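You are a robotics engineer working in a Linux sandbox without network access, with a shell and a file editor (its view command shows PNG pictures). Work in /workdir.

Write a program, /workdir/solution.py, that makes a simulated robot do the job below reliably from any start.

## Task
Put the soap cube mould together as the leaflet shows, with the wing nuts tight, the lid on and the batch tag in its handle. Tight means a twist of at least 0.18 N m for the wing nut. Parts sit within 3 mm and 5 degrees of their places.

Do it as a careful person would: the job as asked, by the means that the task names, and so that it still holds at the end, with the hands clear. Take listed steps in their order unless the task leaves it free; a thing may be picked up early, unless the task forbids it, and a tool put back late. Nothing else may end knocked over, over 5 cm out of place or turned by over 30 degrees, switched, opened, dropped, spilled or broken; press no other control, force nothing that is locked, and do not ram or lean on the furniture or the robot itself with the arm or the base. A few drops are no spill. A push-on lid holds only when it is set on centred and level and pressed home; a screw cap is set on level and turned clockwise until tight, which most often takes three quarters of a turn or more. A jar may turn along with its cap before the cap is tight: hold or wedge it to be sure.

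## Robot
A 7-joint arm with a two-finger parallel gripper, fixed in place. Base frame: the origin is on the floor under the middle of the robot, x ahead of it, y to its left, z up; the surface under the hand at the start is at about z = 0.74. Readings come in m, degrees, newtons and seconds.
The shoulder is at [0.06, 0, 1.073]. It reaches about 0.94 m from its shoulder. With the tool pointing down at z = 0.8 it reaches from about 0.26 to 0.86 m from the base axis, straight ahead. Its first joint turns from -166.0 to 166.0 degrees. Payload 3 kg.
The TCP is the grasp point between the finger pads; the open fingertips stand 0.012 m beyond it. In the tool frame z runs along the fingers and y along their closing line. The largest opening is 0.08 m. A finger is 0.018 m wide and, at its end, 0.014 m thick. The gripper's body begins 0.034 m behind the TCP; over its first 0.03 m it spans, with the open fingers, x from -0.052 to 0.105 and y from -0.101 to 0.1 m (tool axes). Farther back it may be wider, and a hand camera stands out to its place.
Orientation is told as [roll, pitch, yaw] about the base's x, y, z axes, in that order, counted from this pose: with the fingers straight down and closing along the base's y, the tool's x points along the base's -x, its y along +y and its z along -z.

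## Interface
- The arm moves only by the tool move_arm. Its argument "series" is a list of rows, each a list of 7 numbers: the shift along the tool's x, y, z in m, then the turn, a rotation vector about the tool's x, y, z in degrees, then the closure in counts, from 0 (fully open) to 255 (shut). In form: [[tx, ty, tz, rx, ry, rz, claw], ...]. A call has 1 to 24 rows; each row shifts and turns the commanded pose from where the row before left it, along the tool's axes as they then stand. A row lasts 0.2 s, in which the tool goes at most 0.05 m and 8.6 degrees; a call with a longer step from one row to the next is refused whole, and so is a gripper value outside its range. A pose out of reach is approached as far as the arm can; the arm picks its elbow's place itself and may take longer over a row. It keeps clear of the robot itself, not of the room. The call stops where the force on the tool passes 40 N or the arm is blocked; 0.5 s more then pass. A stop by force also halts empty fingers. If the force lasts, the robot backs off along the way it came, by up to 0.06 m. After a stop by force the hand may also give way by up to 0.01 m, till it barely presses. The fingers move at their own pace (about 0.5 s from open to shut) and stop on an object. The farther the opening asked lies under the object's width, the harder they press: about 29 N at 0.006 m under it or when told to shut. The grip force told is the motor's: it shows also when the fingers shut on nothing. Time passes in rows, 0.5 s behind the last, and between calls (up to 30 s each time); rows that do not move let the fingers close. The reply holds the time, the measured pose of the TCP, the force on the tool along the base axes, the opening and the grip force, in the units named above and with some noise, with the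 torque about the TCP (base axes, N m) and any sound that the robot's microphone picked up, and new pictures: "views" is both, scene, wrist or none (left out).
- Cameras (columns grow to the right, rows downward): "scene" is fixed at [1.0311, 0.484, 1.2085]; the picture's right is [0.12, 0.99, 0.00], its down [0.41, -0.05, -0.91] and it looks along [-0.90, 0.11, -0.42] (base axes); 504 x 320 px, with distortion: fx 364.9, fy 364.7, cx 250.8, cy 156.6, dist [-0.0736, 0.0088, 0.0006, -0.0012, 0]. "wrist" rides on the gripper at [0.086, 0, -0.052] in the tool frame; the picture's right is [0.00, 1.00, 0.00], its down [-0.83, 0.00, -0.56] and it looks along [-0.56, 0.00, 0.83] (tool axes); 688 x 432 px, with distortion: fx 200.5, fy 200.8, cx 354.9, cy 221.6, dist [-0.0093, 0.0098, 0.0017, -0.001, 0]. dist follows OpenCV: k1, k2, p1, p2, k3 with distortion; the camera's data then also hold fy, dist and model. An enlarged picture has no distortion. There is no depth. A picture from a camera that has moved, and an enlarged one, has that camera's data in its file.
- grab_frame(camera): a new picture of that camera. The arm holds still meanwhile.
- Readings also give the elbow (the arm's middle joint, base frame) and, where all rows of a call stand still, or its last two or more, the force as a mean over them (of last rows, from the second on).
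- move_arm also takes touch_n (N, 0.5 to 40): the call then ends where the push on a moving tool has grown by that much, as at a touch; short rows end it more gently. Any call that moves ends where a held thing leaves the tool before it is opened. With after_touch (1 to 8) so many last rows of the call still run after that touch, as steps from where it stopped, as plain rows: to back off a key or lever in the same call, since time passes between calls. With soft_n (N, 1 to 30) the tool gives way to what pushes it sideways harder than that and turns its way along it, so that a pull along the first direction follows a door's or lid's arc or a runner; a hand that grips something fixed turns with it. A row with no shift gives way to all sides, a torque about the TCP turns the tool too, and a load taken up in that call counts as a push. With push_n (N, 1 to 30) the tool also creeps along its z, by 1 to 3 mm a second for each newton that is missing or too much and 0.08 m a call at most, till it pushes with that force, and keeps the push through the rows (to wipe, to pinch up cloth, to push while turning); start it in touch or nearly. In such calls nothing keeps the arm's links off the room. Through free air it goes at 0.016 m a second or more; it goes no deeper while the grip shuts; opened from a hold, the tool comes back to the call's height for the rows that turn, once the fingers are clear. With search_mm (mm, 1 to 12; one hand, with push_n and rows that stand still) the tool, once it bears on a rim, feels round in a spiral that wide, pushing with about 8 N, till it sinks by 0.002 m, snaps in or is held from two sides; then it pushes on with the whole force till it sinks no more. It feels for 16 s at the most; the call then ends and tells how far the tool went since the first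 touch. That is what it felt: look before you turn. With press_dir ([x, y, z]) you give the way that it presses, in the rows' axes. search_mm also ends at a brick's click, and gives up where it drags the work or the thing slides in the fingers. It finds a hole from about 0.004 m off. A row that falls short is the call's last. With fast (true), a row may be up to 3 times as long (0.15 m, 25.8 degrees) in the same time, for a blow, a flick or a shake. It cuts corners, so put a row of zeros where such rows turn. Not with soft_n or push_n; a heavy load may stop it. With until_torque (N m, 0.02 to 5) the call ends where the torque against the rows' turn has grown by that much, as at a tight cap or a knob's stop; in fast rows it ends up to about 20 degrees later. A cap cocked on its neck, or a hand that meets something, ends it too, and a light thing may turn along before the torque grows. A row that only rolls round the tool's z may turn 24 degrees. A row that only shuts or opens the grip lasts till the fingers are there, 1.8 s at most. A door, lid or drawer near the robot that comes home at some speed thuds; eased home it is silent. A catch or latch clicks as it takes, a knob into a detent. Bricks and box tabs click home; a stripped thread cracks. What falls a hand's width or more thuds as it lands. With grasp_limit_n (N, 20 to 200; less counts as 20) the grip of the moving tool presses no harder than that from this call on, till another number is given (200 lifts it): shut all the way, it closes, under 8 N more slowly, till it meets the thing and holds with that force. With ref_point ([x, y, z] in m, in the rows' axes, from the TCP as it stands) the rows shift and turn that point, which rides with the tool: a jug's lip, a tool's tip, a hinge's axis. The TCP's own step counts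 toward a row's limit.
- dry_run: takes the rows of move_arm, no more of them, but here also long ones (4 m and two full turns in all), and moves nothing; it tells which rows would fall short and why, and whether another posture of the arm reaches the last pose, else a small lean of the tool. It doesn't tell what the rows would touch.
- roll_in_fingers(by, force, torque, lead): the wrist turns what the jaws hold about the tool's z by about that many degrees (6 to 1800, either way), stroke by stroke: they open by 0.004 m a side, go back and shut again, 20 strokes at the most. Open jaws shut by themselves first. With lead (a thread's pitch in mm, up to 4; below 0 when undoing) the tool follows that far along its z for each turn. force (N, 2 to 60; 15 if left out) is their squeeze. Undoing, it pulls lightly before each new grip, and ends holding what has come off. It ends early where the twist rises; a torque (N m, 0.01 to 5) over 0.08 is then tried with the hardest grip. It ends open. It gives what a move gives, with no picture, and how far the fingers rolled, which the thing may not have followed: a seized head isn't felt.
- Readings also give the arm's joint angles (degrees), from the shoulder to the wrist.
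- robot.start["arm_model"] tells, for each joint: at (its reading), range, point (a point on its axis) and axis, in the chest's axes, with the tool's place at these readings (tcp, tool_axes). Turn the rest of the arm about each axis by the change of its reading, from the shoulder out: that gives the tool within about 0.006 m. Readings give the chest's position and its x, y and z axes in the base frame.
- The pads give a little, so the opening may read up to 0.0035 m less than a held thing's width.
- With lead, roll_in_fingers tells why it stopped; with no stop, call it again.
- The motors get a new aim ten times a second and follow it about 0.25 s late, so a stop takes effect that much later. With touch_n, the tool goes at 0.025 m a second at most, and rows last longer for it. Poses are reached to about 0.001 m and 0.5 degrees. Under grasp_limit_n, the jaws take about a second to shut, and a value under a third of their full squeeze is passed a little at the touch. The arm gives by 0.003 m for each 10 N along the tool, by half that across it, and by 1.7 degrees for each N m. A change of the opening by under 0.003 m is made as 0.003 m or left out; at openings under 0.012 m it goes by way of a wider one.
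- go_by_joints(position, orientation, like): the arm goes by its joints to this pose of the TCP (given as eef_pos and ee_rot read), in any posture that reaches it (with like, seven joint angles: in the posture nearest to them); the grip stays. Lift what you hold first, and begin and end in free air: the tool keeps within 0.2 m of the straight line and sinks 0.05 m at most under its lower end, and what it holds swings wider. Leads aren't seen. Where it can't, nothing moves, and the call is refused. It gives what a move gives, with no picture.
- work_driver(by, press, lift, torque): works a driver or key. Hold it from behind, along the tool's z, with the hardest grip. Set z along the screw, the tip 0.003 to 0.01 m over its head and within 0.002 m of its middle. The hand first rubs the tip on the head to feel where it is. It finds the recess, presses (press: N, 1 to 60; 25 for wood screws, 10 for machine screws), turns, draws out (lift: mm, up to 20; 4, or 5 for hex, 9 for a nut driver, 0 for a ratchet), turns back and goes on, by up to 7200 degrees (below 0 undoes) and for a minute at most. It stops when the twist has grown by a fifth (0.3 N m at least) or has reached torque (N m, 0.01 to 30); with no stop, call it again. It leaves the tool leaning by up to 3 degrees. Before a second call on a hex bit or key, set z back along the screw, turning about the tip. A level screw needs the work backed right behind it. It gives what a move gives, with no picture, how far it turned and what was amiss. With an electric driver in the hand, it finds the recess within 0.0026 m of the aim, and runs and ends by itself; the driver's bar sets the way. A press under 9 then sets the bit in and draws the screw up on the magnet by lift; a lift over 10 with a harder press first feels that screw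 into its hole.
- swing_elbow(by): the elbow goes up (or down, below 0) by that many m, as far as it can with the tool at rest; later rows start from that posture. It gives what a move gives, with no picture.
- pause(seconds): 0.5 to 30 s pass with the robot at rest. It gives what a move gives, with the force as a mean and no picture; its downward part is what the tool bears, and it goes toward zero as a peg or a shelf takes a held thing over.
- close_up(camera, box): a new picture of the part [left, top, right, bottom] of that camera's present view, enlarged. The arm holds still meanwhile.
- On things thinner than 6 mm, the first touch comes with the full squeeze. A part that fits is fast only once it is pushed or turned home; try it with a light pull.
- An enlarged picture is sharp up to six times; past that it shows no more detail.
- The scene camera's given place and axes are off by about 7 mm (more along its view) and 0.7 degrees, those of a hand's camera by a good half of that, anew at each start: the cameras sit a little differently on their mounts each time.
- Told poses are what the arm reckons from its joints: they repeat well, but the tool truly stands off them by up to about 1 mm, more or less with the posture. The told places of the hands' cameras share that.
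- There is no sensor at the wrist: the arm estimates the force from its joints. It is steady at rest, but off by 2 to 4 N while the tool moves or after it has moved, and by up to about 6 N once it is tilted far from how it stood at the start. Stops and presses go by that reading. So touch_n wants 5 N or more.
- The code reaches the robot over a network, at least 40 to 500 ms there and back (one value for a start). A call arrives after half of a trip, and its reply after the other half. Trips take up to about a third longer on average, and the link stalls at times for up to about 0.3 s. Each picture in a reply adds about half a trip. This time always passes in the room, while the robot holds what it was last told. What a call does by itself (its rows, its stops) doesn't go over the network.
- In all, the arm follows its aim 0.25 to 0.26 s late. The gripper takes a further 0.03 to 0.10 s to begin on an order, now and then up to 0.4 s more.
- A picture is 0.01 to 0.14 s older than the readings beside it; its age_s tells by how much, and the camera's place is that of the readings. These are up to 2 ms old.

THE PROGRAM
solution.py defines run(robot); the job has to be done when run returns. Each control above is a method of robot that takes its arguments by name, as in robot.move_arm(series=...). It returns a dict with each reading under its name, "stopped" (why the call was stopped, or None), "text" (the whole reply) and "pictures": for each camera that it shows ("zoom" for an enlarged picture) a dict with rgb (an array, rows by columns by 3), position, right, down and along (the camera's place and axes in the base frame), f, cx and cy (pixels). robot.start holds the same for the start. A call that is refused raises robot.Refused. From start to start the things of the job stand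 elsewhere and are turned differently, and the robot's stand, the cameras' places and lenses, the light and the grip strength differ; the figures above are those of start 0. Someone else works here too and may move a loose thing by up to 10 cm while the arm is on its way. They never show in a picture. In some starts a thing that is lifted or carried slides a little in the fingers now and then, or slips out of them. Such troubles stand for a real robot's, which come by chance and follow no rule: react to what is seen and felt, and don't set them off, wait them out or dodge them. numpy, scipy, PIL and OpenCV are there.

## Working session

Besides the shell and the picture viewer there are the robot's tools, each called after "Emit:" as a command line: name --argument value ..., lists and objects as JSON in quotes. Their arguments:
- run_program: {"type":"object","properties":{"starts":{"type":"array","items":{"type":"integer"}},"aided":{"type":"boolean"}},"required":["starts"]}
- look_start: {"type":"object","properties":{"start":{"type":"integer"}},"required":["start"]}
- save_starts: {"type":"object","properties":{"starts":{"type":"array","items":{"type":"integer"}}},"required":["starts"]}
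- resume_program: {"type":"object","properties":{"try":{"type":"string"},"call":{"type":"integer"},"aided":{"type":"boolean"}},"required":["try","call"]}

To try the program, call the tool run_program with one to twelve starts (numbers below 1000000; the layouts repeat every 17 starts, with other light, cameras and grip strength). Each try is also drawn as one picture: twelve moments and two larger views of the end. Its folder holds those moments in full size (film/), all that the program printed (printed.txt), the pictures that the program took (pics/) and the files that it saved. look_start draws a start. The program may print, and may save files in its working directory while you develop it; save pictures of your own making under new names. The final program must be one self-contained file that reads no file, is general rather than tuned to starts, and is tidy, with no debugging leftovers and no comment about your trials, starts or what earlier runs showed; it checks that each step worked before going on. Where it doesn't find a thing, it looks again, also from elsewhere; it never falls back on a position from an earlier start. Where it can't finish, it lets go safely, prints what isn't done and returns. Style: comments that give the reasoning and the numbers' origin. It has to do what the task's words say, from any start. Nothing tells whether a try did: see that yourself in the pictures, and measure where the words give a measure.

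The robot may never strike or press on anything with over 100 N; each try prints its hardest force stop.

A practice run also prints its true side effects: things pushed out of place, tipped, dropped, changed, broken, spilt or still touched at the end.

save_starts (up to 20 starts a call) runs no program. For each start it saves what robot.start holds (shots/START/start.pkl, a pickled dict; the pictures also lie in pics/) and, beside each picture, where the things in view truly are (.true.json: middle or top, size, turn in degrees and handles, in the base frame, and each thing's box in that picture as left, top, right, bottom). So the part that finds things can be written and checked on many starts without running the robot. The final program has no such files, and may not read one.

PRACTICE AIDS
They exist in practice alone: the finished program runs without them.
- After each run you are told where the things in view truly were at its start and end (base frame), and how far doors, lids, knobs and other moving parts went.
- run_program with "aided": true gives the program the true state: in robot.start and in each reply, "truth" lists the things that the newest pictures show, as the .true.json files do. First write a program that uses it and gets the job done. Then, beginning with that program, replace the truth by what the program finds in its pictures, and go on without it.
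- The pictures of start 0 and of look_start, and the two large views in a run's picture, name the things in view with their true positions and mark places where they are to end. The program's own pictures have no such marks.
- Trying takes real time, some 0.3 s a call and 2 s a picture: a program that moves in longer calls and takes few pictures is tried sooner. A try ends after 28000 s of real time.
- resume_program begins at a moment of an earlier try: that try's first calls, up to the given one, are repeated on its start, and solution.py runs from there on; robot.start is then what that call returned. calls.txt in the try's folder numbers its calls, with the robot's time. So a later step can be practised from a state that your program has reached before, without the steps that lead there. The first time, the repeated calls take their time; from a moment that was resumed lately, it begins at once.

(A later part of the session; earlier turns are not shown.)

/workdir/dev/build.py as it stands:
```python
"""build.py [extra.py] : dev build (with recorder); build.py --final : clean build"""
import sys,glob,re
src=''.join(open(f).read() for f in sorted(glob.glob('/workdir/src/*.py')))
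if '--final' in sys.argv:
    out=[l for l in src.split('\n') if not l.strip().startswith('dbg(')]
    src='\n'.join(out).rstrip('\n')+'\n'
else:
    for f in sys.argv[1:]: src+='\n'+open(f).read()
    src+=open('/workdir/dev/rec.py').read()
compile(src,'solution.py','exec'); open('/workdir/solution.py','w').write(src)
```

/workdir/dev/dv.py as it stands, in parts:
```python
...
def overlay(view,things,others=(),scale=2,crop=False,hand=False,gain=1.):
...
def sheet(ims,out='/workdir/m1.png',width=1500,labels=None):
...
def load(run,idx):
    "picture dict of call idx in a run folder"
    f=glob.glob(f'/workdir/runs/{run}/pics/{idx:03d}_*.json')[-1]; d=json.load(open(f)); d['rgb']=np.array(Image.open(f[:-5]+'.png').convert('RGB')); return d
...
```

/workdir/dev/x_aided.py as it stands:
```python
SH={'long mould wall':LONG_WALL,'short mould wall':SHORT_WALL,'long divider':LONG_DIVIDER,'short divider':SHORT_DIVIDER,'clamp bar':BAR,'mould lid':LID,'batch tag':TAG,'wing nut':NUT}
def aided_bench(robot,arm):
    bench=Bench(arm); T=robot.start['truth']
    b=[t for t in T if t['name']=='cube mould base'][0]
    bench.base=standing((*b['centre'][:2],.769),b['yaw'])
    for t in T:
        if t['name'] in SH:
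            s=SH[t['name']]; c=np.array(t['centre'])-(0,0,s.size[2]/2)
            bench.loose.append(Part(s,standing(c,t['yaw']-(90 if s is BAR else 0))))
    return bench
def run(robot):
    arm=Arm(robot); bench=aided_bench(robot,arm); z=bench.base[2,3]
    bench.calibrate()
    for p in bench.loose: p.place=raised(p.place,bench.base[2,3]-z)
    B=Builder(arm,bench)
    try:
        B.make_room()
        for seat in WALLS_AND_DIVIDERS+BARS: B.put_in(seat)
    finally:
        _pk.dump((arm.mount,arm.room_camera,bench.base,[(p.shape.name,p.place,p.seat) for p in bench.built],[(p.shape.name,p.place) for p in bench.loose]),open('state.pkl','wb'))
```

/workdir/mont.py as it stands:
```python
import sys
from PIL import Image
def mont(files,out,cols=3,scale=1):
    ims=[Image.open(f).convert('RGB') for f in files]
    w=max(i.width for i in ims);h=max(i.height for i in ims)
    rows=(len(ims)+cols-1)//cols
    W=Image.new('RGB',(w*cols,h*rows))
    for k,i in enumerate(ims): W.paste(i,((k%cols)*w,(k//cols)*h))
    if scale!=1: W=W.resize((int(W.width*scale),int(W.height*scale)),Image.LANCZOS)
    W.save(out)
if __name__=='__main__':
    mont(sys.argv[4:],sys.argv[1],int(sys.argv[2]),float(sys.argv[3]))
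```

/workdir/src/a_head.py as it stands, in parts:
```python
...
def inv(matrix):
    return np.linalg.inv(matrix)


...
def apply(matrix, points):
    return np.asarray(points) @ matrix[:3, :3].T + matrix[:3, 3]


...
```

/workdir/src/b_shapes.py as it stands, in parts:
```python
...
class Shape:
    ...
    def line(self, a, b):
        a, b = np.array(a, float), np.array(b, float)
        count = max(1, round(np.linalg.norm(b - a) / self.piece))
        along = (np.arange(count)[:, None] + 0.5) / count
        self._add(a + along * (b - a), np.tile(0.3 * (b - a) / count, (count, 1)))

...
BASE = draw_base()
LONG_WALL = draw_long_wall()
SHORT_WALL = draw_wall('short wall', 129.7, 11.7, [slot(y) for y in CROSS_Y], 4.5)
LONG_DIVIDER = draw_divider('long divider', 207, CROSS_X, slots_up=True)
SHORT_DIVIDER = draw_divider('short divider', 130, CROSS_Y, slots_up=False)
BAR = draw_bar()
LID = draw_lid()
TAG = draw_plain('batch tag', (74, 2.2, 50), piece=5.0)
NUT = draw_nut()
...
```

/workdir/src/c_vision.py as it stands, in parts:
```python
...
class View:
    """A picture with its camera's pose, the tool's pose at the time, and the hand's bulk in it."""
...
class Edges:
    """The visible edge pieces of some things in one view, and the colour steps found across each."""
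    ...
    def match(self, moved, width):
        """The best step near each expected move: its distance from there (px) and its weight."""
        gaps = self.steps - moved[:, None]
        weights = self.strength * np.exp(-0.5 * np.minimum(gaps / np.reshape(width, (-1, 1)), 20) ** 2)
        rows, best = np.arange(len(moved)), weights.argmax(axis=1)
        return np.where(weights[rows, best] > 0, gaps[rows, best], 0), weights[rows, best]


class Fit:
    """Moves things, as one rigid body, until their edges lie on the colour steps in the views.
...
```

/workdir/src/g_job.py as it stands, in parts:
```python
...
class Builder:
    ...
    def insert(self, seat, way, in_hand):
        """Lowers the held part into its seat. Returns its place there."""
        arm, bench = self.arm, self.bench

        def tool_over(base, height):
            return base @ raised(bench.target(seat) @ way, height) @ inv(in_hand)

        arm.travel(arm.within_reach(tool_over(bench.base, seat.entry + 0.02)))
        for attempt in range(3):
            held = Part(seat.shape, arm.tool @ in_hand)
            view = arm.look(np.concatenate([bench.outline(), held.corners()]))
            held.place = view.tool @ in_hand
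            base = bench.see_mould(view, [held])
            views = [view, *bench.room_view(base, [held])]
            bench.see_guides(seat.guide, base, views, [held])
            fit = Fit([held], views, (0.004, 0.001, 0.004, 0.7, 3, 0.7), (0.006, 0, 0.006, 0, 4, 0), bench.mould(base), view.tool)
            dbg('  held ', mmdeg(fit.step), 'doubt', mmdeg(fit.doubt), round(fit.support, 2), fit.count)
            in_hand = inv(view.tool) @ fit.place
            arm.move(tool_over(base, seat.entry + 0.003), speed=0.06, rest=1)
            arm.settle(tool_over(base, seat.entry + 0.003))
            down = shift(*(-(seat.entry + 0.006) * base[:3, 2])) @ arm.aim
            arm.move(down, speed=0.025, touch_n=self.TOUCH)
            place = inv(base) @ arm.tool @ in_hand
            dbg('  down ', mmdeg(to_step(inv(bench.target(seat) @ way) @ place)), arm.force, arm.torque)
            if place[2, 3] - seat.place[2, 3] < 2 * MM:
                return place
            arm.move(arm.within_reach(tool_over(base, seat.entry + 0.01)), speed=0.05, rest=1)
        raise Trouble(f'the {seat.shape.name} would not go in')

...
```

```bash
cd /workdir && head -42 runs/009_start0/printed.txt | cut -c1-170; cat >> dev/dv.py <<'E'
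def pics(run): return [int(os.path.basename(f)[:3]) for f in sorted(glob.glob(f'/workdir/runs/{run}/pics/*.json'))]
E
ls runs/009_start0/pics/*.png | tr '\n' ' '
```

```text
[18]   calib [ 0.05 -0.29 -4.84  0.12  0.16  0.05] 0.9 332
[18]   calib [-1.97 -0.08 -4.15  0.18  0.12  0.04] 0.9 324
[18]   calib [-0.38  0.03 -5.07 -0.42  0.03  0.1 ] 0.9 375
[18]   calib [ 0.28 -1.51 -4.61 -0.42  0.09  0.11] 0.92 379
[18]   calib [ 3.16 -1.12 -4.03 -0.16 -0.37  0.06] 0.9 324
[18]   calib [ 1.64 -1.03 -4.79 -0.17 -0.42  0.08] 0.9 332
[18]   mount [ 0.29  2.37 -4.22 -0.3  -0.17 -0.02] base [165.63 669.32 769.54] tilt 0.11574224945043281 rms 0.43709121271630386 1.0556528018128917
[19] room camera [  1.17 -19.73   6.87  -0.25   0.32   0.76] 0.8749742950573005 385
[23]   part  [ 0.47 -0.17  0.31  0.01  0.03  0.  ] doubt [0.07 0.06 0.2  0.2  0.14 0.06] 0.85 91
[27]   grip 35.4 29.4 [-1.8  0.8 -0.2] [-0.19 -0.18  0.16] [-0.53 -0.43 -0.55  0.3  -0.2   0.  ]
[28]   lifted 35.4 [-1.  -1.2 -1.2] [ 0.12 -0.1  -0.02]
[32]    stopped: stopped in row 3: the force on the tool changed by as much as was asked; the commanded pose now lies on the row's line, as far along as the tool got [ 1.
[33] ===== long wall grasp 0 0 0 yaw 0 way 0.0 t 39.4
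[38]   part  [ 0.48  0.07  0.52  0.11  0.05 -0.01] doubt [0.21 0.16 0.26 0.17 0.12 0.04] 0.93 114
[42]   grip 19.7 29.6 [ 0.1  1.1 -1.9] [0.05 0.02 0.18] [-0.22 -0.17 -0.03  0.3   0.    0.09]
[43]   lifted 19.7 [ 1.3  1.  -3.7] [-0.09  0.11  0.01]
[47]   mould [-0.15 -0.06  0.04  0.09 -0.14  0.04] doubt [0.13 0.23 0.36 0.17 0.14 0.1 ] 0.91 140
[48]   room  [ 0.33  0.02 -0.04 -0.07  0.12 -0.03] doubt [0.53 0.12 0.28 0.06 0.04 0.03] 0.9 376
[48]   held  [ 4.2   0.13  1.17 -0.39  0.14 -0.16] doubt [0.48 0.07 0.16 0.19 0.09 0.05] 0.86 230
[49]    settle [-0.03 -0.26 -0.08  0.    0.11 -0.19]
[50]    settle [ 0.07 -0.26  0.12  0.    0.11 -0.29]
[52]    stopped: stopped in row 3: the force on the tool changed by as much as was asked; the commanded pose now lies on the row's line, as far along as the tool got [ 0.
[52]   down  [-0.89 -0.46 67.33  0.    0.19  0.21] [ 0.1 -1.2  0.2] [0.07 0.   0.09]
[54]   mould [ 0.03 -0.07 -0.03  0.06 -0.11 -0.  ] doubt [0.13 0.26 0.36 0.17 0.15 0.11] 0.91 133
[55]   room  [ 0.29  0.09  0.12 -0.06  0.09 -0.03] doubt [0.52 0.11 0.27 0.06 0.04 0.03] 0.9 372
[55]   held  [-0.04  0.12 -0.2   0.14  0.05 -0.03] doubt [0.31 0.07 0.14 0.17 0.1  0.04] 0.83 229
[56]    settle [ 0.3  -0.3  -0.49 -0.01 -0.2   0.24]
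[57]    settle [ 0.01  0.4   0.11 -0.11  0.29 -0.06]
[59]    stopped: stopped in row 3: the force on the tool changed by as much as was asked; the commanded pose now lies on the row's line, as far along as the tool got [ 1.
[59]   down  [-0.11  0.3  67.51 -0.01  0.01 -0.16] [ 1.3 -1.  -0.3] [0.17 0.16 0.19]
[61]   mould [-0.15  0.27  0.28  0.02 -0.13  0.04] doubt [0.13 0.26 0.36 0.17 0.15 0.11] 0.91 133
[62]   room  [ 0.36 -0.19 -0.26 -0.03  0.12 -0.06] doubt [0.52 0.11 0.27 0.06 0.04 0.03] 0.91 370
[62]   held  [-0.03  0.05 -0.08  0.1   0.11 -0.01] doubt [0.38 0.07 0.15 0.18 0.09 0.04] 0.84 229
[63]    settle [ 0.08  0.   -0.47  0.43 -0.14 -0.19]
[64]    settle [-0.12  0.7  -0.07 -0.07 -0.14  0.31]
[66]    stopped: stopped in row 3: the force on the tool changed by as much as was asked; the commanded pose now lies on the row's line, as far along as the tool got [-0.
[66]   down  [ 0.18  0.38 67.11 -0.17 -0.26 -0.29] [-0.2  0.2  3. ] [-0.08  0.14  0.13]
Traceback (most recent call last):
runs/009_start0/pics/000_scene.png runs/009_start0/pics/000_wrist.png runs/009_start0/pics/003_zoom.png runs/009_start0/pics/007_zoom.png runs/009_start0/pics/010_zoom.png runs/009_start0/pics/014_zoom.png runs/009_start0/pics/017_zoom.png runs/009_start0/pics/021_zoom.png runs/009_start0/pics/022_zoom.png runs/009_start0/pics/027_zoom.png runs/009_start0/pics/045_zoom.png runs/009_start0/pics/056_zoom.png runs/009_start0/pics/057_zoom.png runs/009_start0/pics/064_zoom.png runs/009_start0/pics/065_zoom.png runs/009_start0/pics/072_zoom.png runs/009_start0/pics/073_zoom.png 
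```

```bash
cd /workdir && cat > dev/rec.py <<'E'

# ---- development recorder (not part of the final program)
import pickle as _pk, traceback as _tb, time as _tm
class Recorder:
    def __init__(s,robot):
        s.r=robot; s.Refused=robot.Refused; s.start=robot.start; s.log=[('start',{},s._strip(robot.start))]; s.n=0; s.fits=[]
    def _strip(s,rep):
        d=dict(rep); d['pictures']={k:{a:b for a,b in p.items() if a!='rgb'} for k,p in rep.get('pictures',{}).items()}; return d
    def __getattr__(s,name):
        def f(**k):
            try: rep=getattr(s.r,name)(**k)
            except s.r.Refused as e:
                s.log.append((name,k,{'refused':str(e)})); raise
            for p in rep.get('pictures',{}).values(): p['ordinal']=s.n; s.n+=1
            s.log.append((name,k,s._strip(rep))); return rep
        return f
    def save(s): _pk.dump(s.log,open('rec.pkl','wb')); _pk.dump(s.fits,open('fits.pkl','wb'))
_REC=None
def dbg(*a):
    np.set_printoptions(precision=2,suppress=True,linewidth=200)
    print(f'[{len(_REC.log)-1}|{len(_REC.fits)-1}]',*[round(float(x),2) if isinstance(x,(float,np.floating)) else x for x in a])
def mmdeg(step): return np.array(step)*[1e3,1e3,1e3,1,1,1]
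_vi=View.__init__
def _v(self,picture,camera,tool=None,opening=0.): _vi(self,picture,camera,tool,opening); self.ordinal=picture.get('ordinal'); self._o=opening; self._t=tool
View.__init__=_v
_fi=Fit.__init__
def _f(self,things,views,spread,search=None,others=(),pivot=None):
    _fi(self,things,views,spread,search,others,pivot)
    nm=lambda L:[(tuple(t)[0].name,tuple(t)[1].copy()) for t in L]
    _REC.fits.append(dict(things=nm(things),views=[(v.ordinal,v.camera.copy(),v._t,v._o) for v in views],spread=spread,search=search,others=nm(others),pivot=pivot,motion=self.motion,support=self.support,call=len(_REC.log)-1))
Fit.__init__=_f
_inner=run
def run(robot):
    global _REC
    _REC=Recorder(robot); t0=_tm.time()
    try: _inner(_REC)
    except Exception: print(_tb.format_exc()[-700:])
    finally: _REC.save(); print('real s',round(_tm.time()-t0),'cpu',round(_tm.process_time()))
E
cat >> dev/dv.py <<'E'
SHN={s.name:s for s in (BASE,LONG_WALL,SHORT_WALL,LONG_DIVIDER,SHORT_DIVIDER,BAR,LID,TAG,NUT)}
def rundir(run): return glob.glob(f'/workdir/runs/{run}*')[0]
def nth(run,k):
    f=sorted(glob.glob(rundir(run)+'/pics/*_zoom.json'),key=lambda f:int(os.path.basename(f).split('_')[0]))[k]; d=json.load(open(f)); d['rgb']=np.array(Image.open(f[:-5]+'.png').convert('RGB')); return d
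def fits(run): return pickle.load(open(rundir(run)+'/fits.pkl','rb'))
def refit(run,k):
    f=fits(run)[k]; th=lambda L:[(SHN[n],p) for n,p in L]
    f['things'],f['others']=th(f['things']),th(f['others']); f['views']=[View(nth(run,o),c,t,op) for o,c,t,op in f['views']]
    return f
def again(f,**k):
    a={n:f[n] for n in ('things','views','spread','search','others','pivot')}; a.update(k); return Fit(**a)
E
cat > dev/sf.py <<'E'
"""sf.py run scale fit... : overlays of recorded fits -> m1.png"""
from dv import *
run=sys.argv[1]; ims=[];lab=[]
for k in sys.argv[3:]:
    f=refit(run,int(k))
    for v in f['views']:
        ims.append(overlay(v,[(s,f['motion']@p) for s,p in f['things']],f['others'],scale=float(sys.argv[2]),gain=1.15)); lab.append(f"{k} {f['things'][0][0].name} {f['support']:.2f}")
sheet(ims,width=2100,labels=lab)
E
python3 mont.py m1.png 2 1.4 runs/009_start0/pics/0{45,56,57}_zoom.png
```

```text
(no output)
```

View /workdir/m1.png

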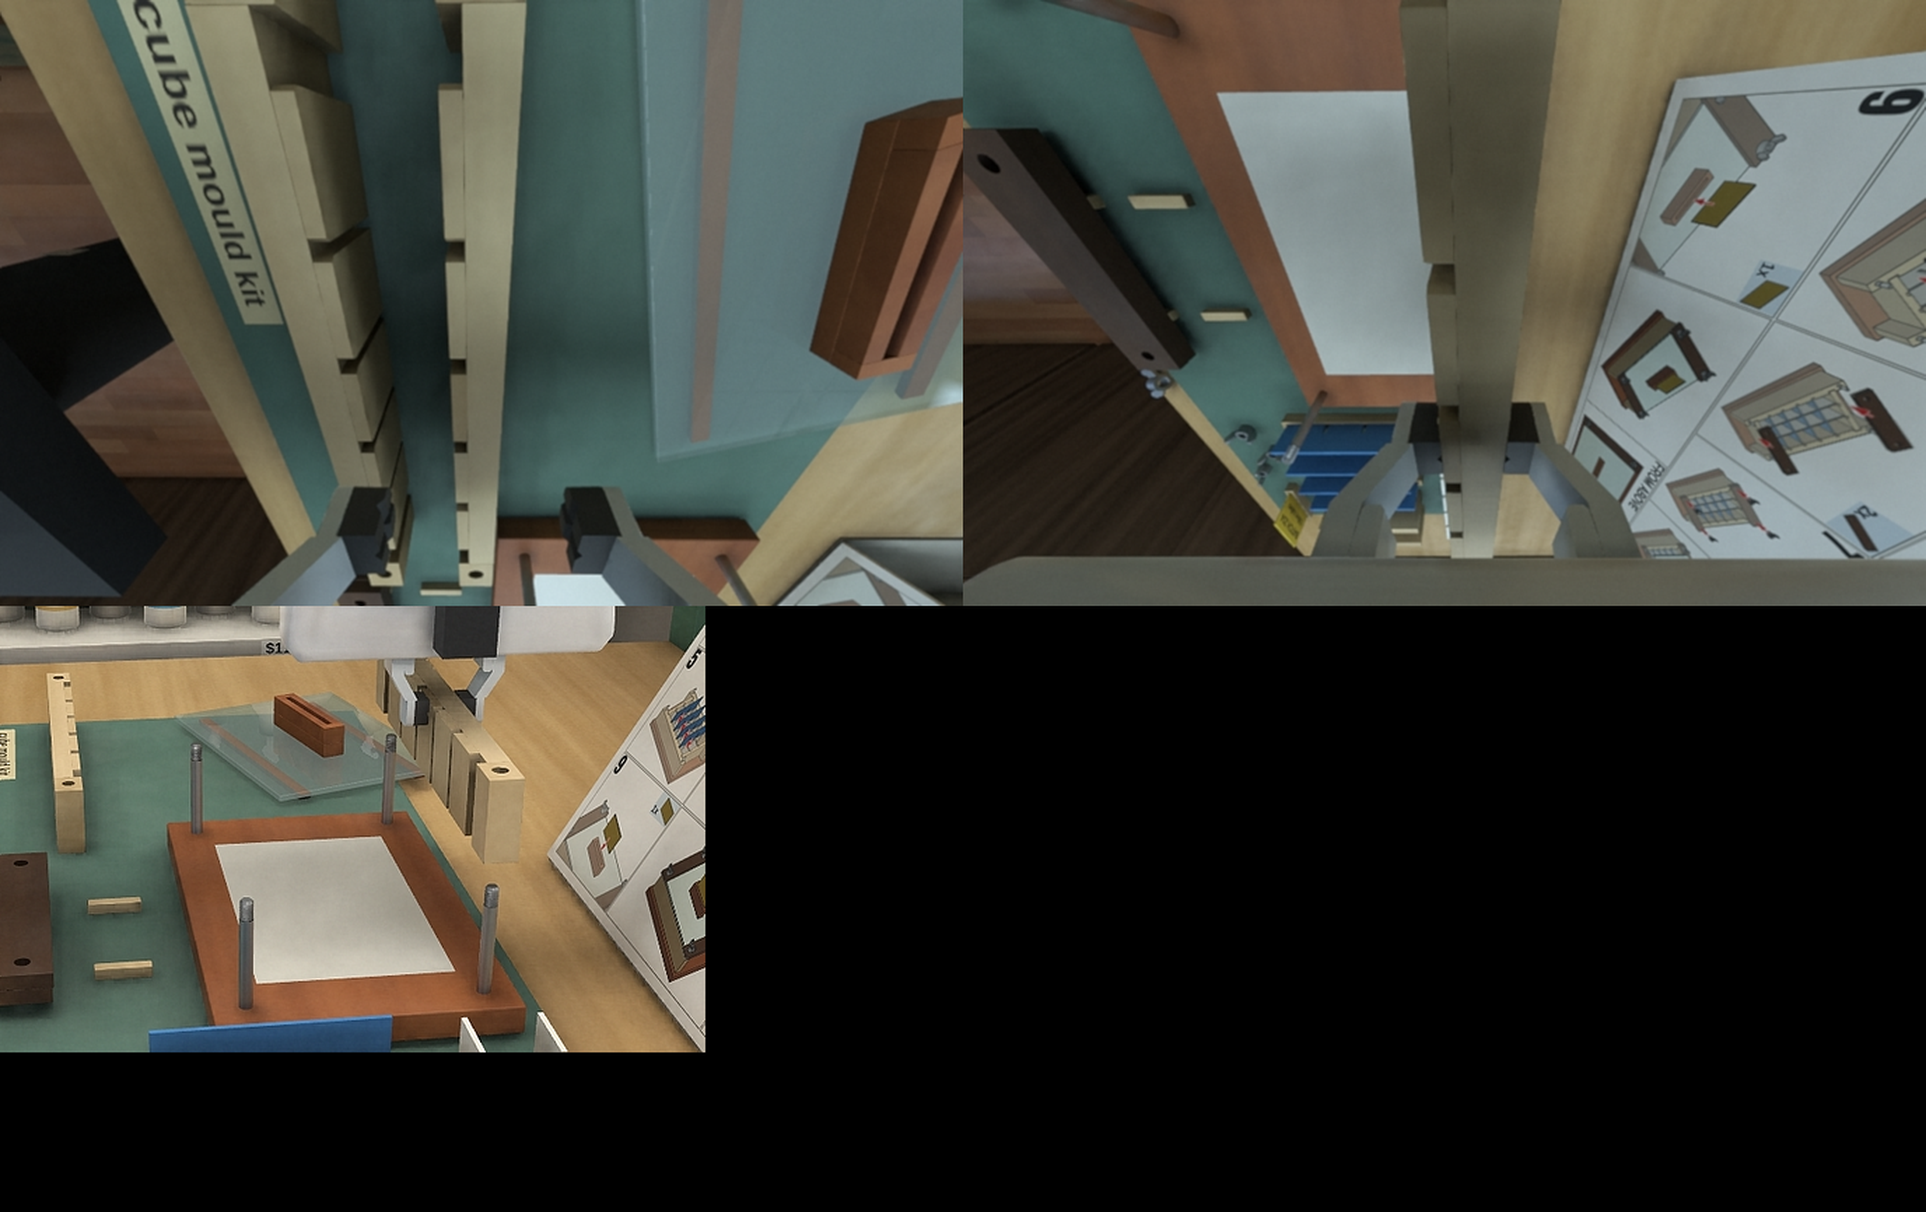

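```bash
cd /workdir && sed -i 's/for attempt in range(3):/for attempt in range(1):/' src/g_job.py && python3 dev/build.py dev/x_aided.py
```

```text
(no output)
```

Emit:
run_program --starts '[0]' --aided true

```text
start 0: the program ran to its end; ended at 66 s after 53 calls; force stops 0; side effects: wj mould side0 is still touched; picture: runs/010_start0/film.png
truly, at the start (base frame, m): cube mould base middle [0.165, 0.67, 0.793], turned 0.0 degrees; long mould wall middle [-0.115, 0.565, 0.774], turned 0.0 degrees; short mould wall middle [0.52, 0.605, 0.774], turned -90.0 degrees; long divider middle [0.46, 0.75, 0.771], turned 0.0 degrees; clamp bar middle [0.165, 0.535, 0.762], turned 90.0 degrees; long mould wall middle [-0.115, 0.51, 0.774], turned 180.0 degrees; short mould wall middle [0.565, 0.605, 0.774], turned 90.0 degrees; long divider middle [0.46, 0.708, 0.771], turned 0.0 degrees; clamp bar middle [0.165, 0.473, 0.762], turned 90.0 degrees; short divider middle [0.35, 0.605, 0.771], turned 90.0 degrees; short divider middle [0.391, 0.605, 0.771], turned 90.0 degrees; short divider middle [0.432, 0.605, 0.771], turned 90.0 degrees; short divider middle [0.473, 0.605, 0.771], turned 90.0 degrees; mould lid middle [-0.167, 0.719, 0.767], turned 18.0 degrees; batch tag middle [0.535, 0.49, 0.774], turned 0.0 degrees; wing nut middle [0.452, 0.469, 0.758], turned 166.0 degrees
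truly, at the end (base frame, m): cube mould base middle [0.165, 0.67, 0.793], turned 0.0 degrees; long mould wall middle [0.17, 0.739, 0.873], turned 0.0 degrees; short mould wall middle [0.52, 0.605, 0.774], turned -90.0 degrees; long divider middle [0.46, 0.75, 0.771], turned 0.0 degrees; clamp bar middle [0.166, 0.474, 0.772], turned 90.0 degrees; long mould wall middle [-0.115, 0.51, 0.774], turned 180.0 degrees; short mould wall middle [0.565, 0.605, 0.774], turned 90.0 degrees; long divider middle [0.46, 0.708, 0.771], turned 0.0 degrees; clamp bar middle [0.165, 0.473, 0.762], turned 90.0 degrees; short divider middle [0.35, 0.605, 0.771], turned 90.0 degrees; short divider middle [0.391, 0.605, 0.771], turned 90.0 degrees; short divider middle [0.432, 0.605, 0.771], turned 90.0 degrees; short divider middle [0.473, 0.605, 0.771], turned 90.0 degrees; mould lid middle [-0.167, 0.719, 0.767], turned 18.0 degrees; batch tag middle [0.535, 0.49, 0.774], turned 0.0 degrees; wing nut middle [0.452, 0.469, 0.758], turned 166.0 degrees
|3]   calib [-2.09  0.18 -4.15  0.16  0.13  0.04] 0.91 324
[18|5]   calib [-0.26  0.09 -5.02 -0.42  0.04  0.12] 0.91 375
[18|7]   calib [ 0.12 -1.35 -4.68 -0.42  0.06  0.11] 0.92 379
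[18|9]   calib [ 3.16 -1.01 -3.86 -0.13 -0.37  0.02] 0.89 324
[18|11]   calib [ 1.88 -1.08 -4.68 -0.15 -0.4   0.07] 0.9 332
[18|11]   mount [ 0.11  2.39 -4.17 -0.32 -0.15 -0.03] base [165.62 669.48 769.53] tilt 0.09 rms 0.44 1.09
[19|13] room camera [  1.11 -19.93   6.85  -0.25   0.32   0.76] 0.87 385
[23|14]   part  [ 0.12 -0.3   0.7   0.    0.09  0.01] doubt [0.06 0.06 0.19 0.2  0.13 0.05] 0.87 91
[27|14]   grip 35.4 29.4 [-1.1  0.7 -0.7] [-0.17 -0.05  0.21] [ 0.72  0.5   0.53  0.1  -0.   -0.09]
[28|14]   lifted 35.4 [ 0.1 -0.6  0. ] [0.05 0.01 0.11]
[32|14]    stopped: stopped in row 3: the force on the tool changed by as much as was asked; the commanded pose now lies on the row's line, as far along as the tool got [ 0.2  0.  -0.1] [-0.01  0.17  0.15] 0.04
[33|14] ===== long wall grasp 0 0 0 yaw 0 way 0.0 t 39.9
[38|15]   part  [ 0.75  0.04  0.54  0.1   0.02 -0.02] doubt [0.14 0.15 0.21 0.17 0.11 0.04] 0.95 113
[42|15]   grip 19.7 28.8 [ 1.7  0.1 -1.2] [-0.01  0.01  0.24] [ 0.05 -0.34  0.07  0.    0.    0.18]
[43|15]   lifted 19.7 [-1.1 -0.8 -3.8] [ 0.1  -0.13  0.07]
[47|16]   mould [ 0.14 -0.46 -0.01  0.07 -0.17  0.08] doubt [0.14 0.23 0.36 0.17 0.15 0.1 ] 0.92 139
[48|17]   room  [ 0.14  0.44  0.1  -0.08  0.14 -0.07] doubt [0.53 0.12 0.28 0.06 0.04 0.03] 0.9 377
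[48|18]   held  [ 4.6   0.03  1.28 -0.28 -0.01 -0.33] doubt [0.3  0.07 0.14 0.17 0.1  0.04] 0.84 229
[49|18]    settle [0.11 0.12 0.41 0.   0.04 0.43]
[50|18]    settle [ 0.31  0.12  0.    0.    0.04 -0.17]
[52|18]    stopped: stopped in row 4: the force on the tool changed by as much as was asked; the commanded pose now lies on the row's line, as far along as the tool got [ 0.6 -1.   0.3] [0.05 0.11 0.13] 0.02
[52|18]   down  [-0.77  0.09 67.1  -0.1  -0.04  0.03] [ 0.6 -1.   0.3] [0.05 0.11 0.13]
Traceback (most recent call last):
  File "solution.py", line 1067, in run
    try: _inner(_REC)
         ~~~~~~^^^^^^
  File "solution.py", line 1029, in run
    for seat in WALLS_AND_DIVIDERS+BARS: B.put_in(seat)
                                         ~~~~~~~~^^^^^^
  File "solution.py", line 944, in put_in
    place = self.insert(seat, way, in_hand)
  File "solution.py", line 999, in insert
    raise Trouble(f'the {seat.shape.name} would not go in')
<run_path>.Trouble: the long wall would not go in

real s 71 cpu 2
```

```bash
cd /workdir/dev && cat > t9.py <<'E'
from dv import *
f=refit('010',18)
ims=[]
for nm,k in (('wide',{}),('nosearch',dict(search=None)),('tight',dict(search=None,spread=(.0005,.0005,.0005,.5,.3,.5)))):
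    for V in (f['views'],f['views'][:1],f['views'][1:]):
        g=again(f,views=V,**k); print(nm,len(V),mmdeg(g.step),mmdeg(g.doubt),round(g.support,3),g.count)
        if len(V)==2 and nm!='tight':
            for v in V: ims.append(overlay(v,[(LONG_WALL,g.place)],f['others'],scale=2.2 if v is V[0] else 4,crop=True,gain=1.5))
sheet(ims,width=2100)
E
python3 t9.py
```

```text
wide 2 [ 4.6   0.03  1.28 -0.28 -0.01 -0.33] [0.3  0.07 0.14 0.17 0.1  0.04] 0.839 229
wide 1 [ 0.47 -0.12  0.08 -0.19 -0.24 -0.12] [0.28 0.1  0.25 0.67 0.26 0.08] 0.876 44
wide 1 [ 3.57 -0.43  1.03 -0.58 -0.11 -0.35] [2.04 0.62 0.78 0.24 0.11 0.07] 0.895 183
nosearch 2 [ 0.99 -0.33  0.19  0.48 -0.15 -0.03] [0.27 0.06 0.12 0.18 0.09 0.04] 0.828 228
nosearch 1 [ 0.47 -0.13  0.09 -0.18 -0.23 -0.11] [0.28 0.1  0.25 0.67 0.26 0.08] 0.881 43
nosearch 1 [ 3.59 -0.43  1.04 -0.57 -0.11 -0.35] [2.04 0.62 0.78 0.24 0.11 0.07] 0.895 183
tight 2 [ 0.62 -0.36  0.19  0.45 -0.2   0.  ] [0.2  0.06 0.12 0.17 0.09 0.04] 0.825 228
tight 1 [ 0.4  -0.11  0.15 -0.11 -0.15 -0.12] [0.23 0.09 0.21 0.49 0.19 0.08] 0.874 44
tight 1 [ 0.5  -1.23 -0.08 -0.51 -0.16 -0.26] [0.45 0.18 0.22 0.21 0.1  0.06] 0.891 186
```

View /workdir/m1.png

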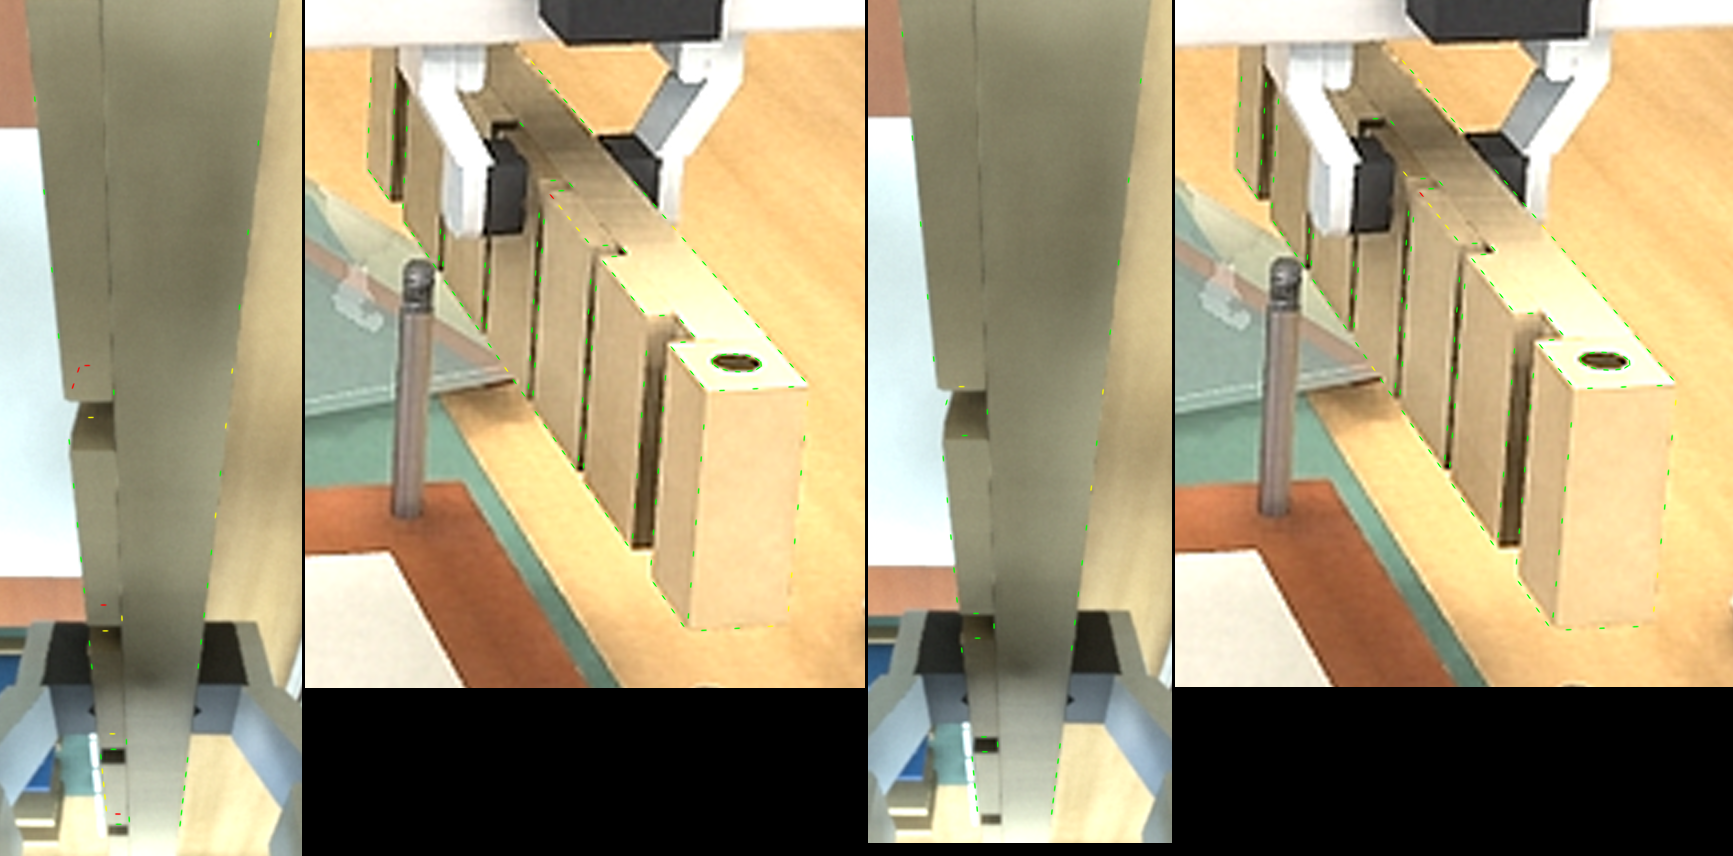

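```bash
cd /workdir/dev && cat > t9.py <<'E'
from dv import *
f=refit('010',16); v=f['views'][0]
H=refit('010',18)['things'][0][1]
for nm,k in (('as run',{}),('free',dict(spread=(.01,.01,.01,2,2,2))),('level',dict(spread=(.003,.003,.003,.02,.02,1)))):
    g=again(f,**k); print(nm,mmdeg(g.step),mmdeg(g.doubt),round(g.support,3),g.count,'held in base',(inv(g.place)@H)[:3,3]*1e3)
g=again(f,spread=(.01,.01,.01,2,2,2))
e=Edges(v,[(BASE,g.place)],f['others'],.001); gap,w=e.match(np.zeros(len(e.points)),1.5)
P=apply(inv(g.place),e.points)*1e3
im=overlay(v,[(BASE,g.place)],f['others'],scale=2.5,gain=1.4)
for p,n,a,ww in zip(e.pixels,e.normals,gap,w):
    q=(p+.5)*2.5; r=q+n*a*80; cv2.line(im,tuple(int(x) for x in q),tuple(int(x) for x in r),(255,0,255),1)
print(v.focal,v.centre,np.std(gap))
f2=refit('010',17); g2=again(f2); print('room',mmdeg(g2.step))
sheet([im],width=2100)
E
python3 t9.py
```

```text
as run [ 0.14 -0.46 -0.01  0.07 -0.17  0.08] [0.14 0.23 0.36 0.17 0.15 0.1 ] 0.918 139 held in base [ 0.8  70.14 89.1 ]
free [ 0.09 -0.57 -0.12  0.1  -0.26  0.13] [0.15 0.27 0.48 0.24 0.19 0.12] 0.919 139 held in base [ 1.06 70.3  89.17]
level [ 0.24 -0.26  0.17  0.   -0.   -0.02] [0.11 0.17 0.22 0.02 0.02 0.06] 0.913 139 held in base [ 0.33 69.83 89.  ]
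[208. 208.] [360.4 229.8] 0.38082621726107146
room [ 0.14  0.44  0.1  -0.08  0.14 -0.07]
```

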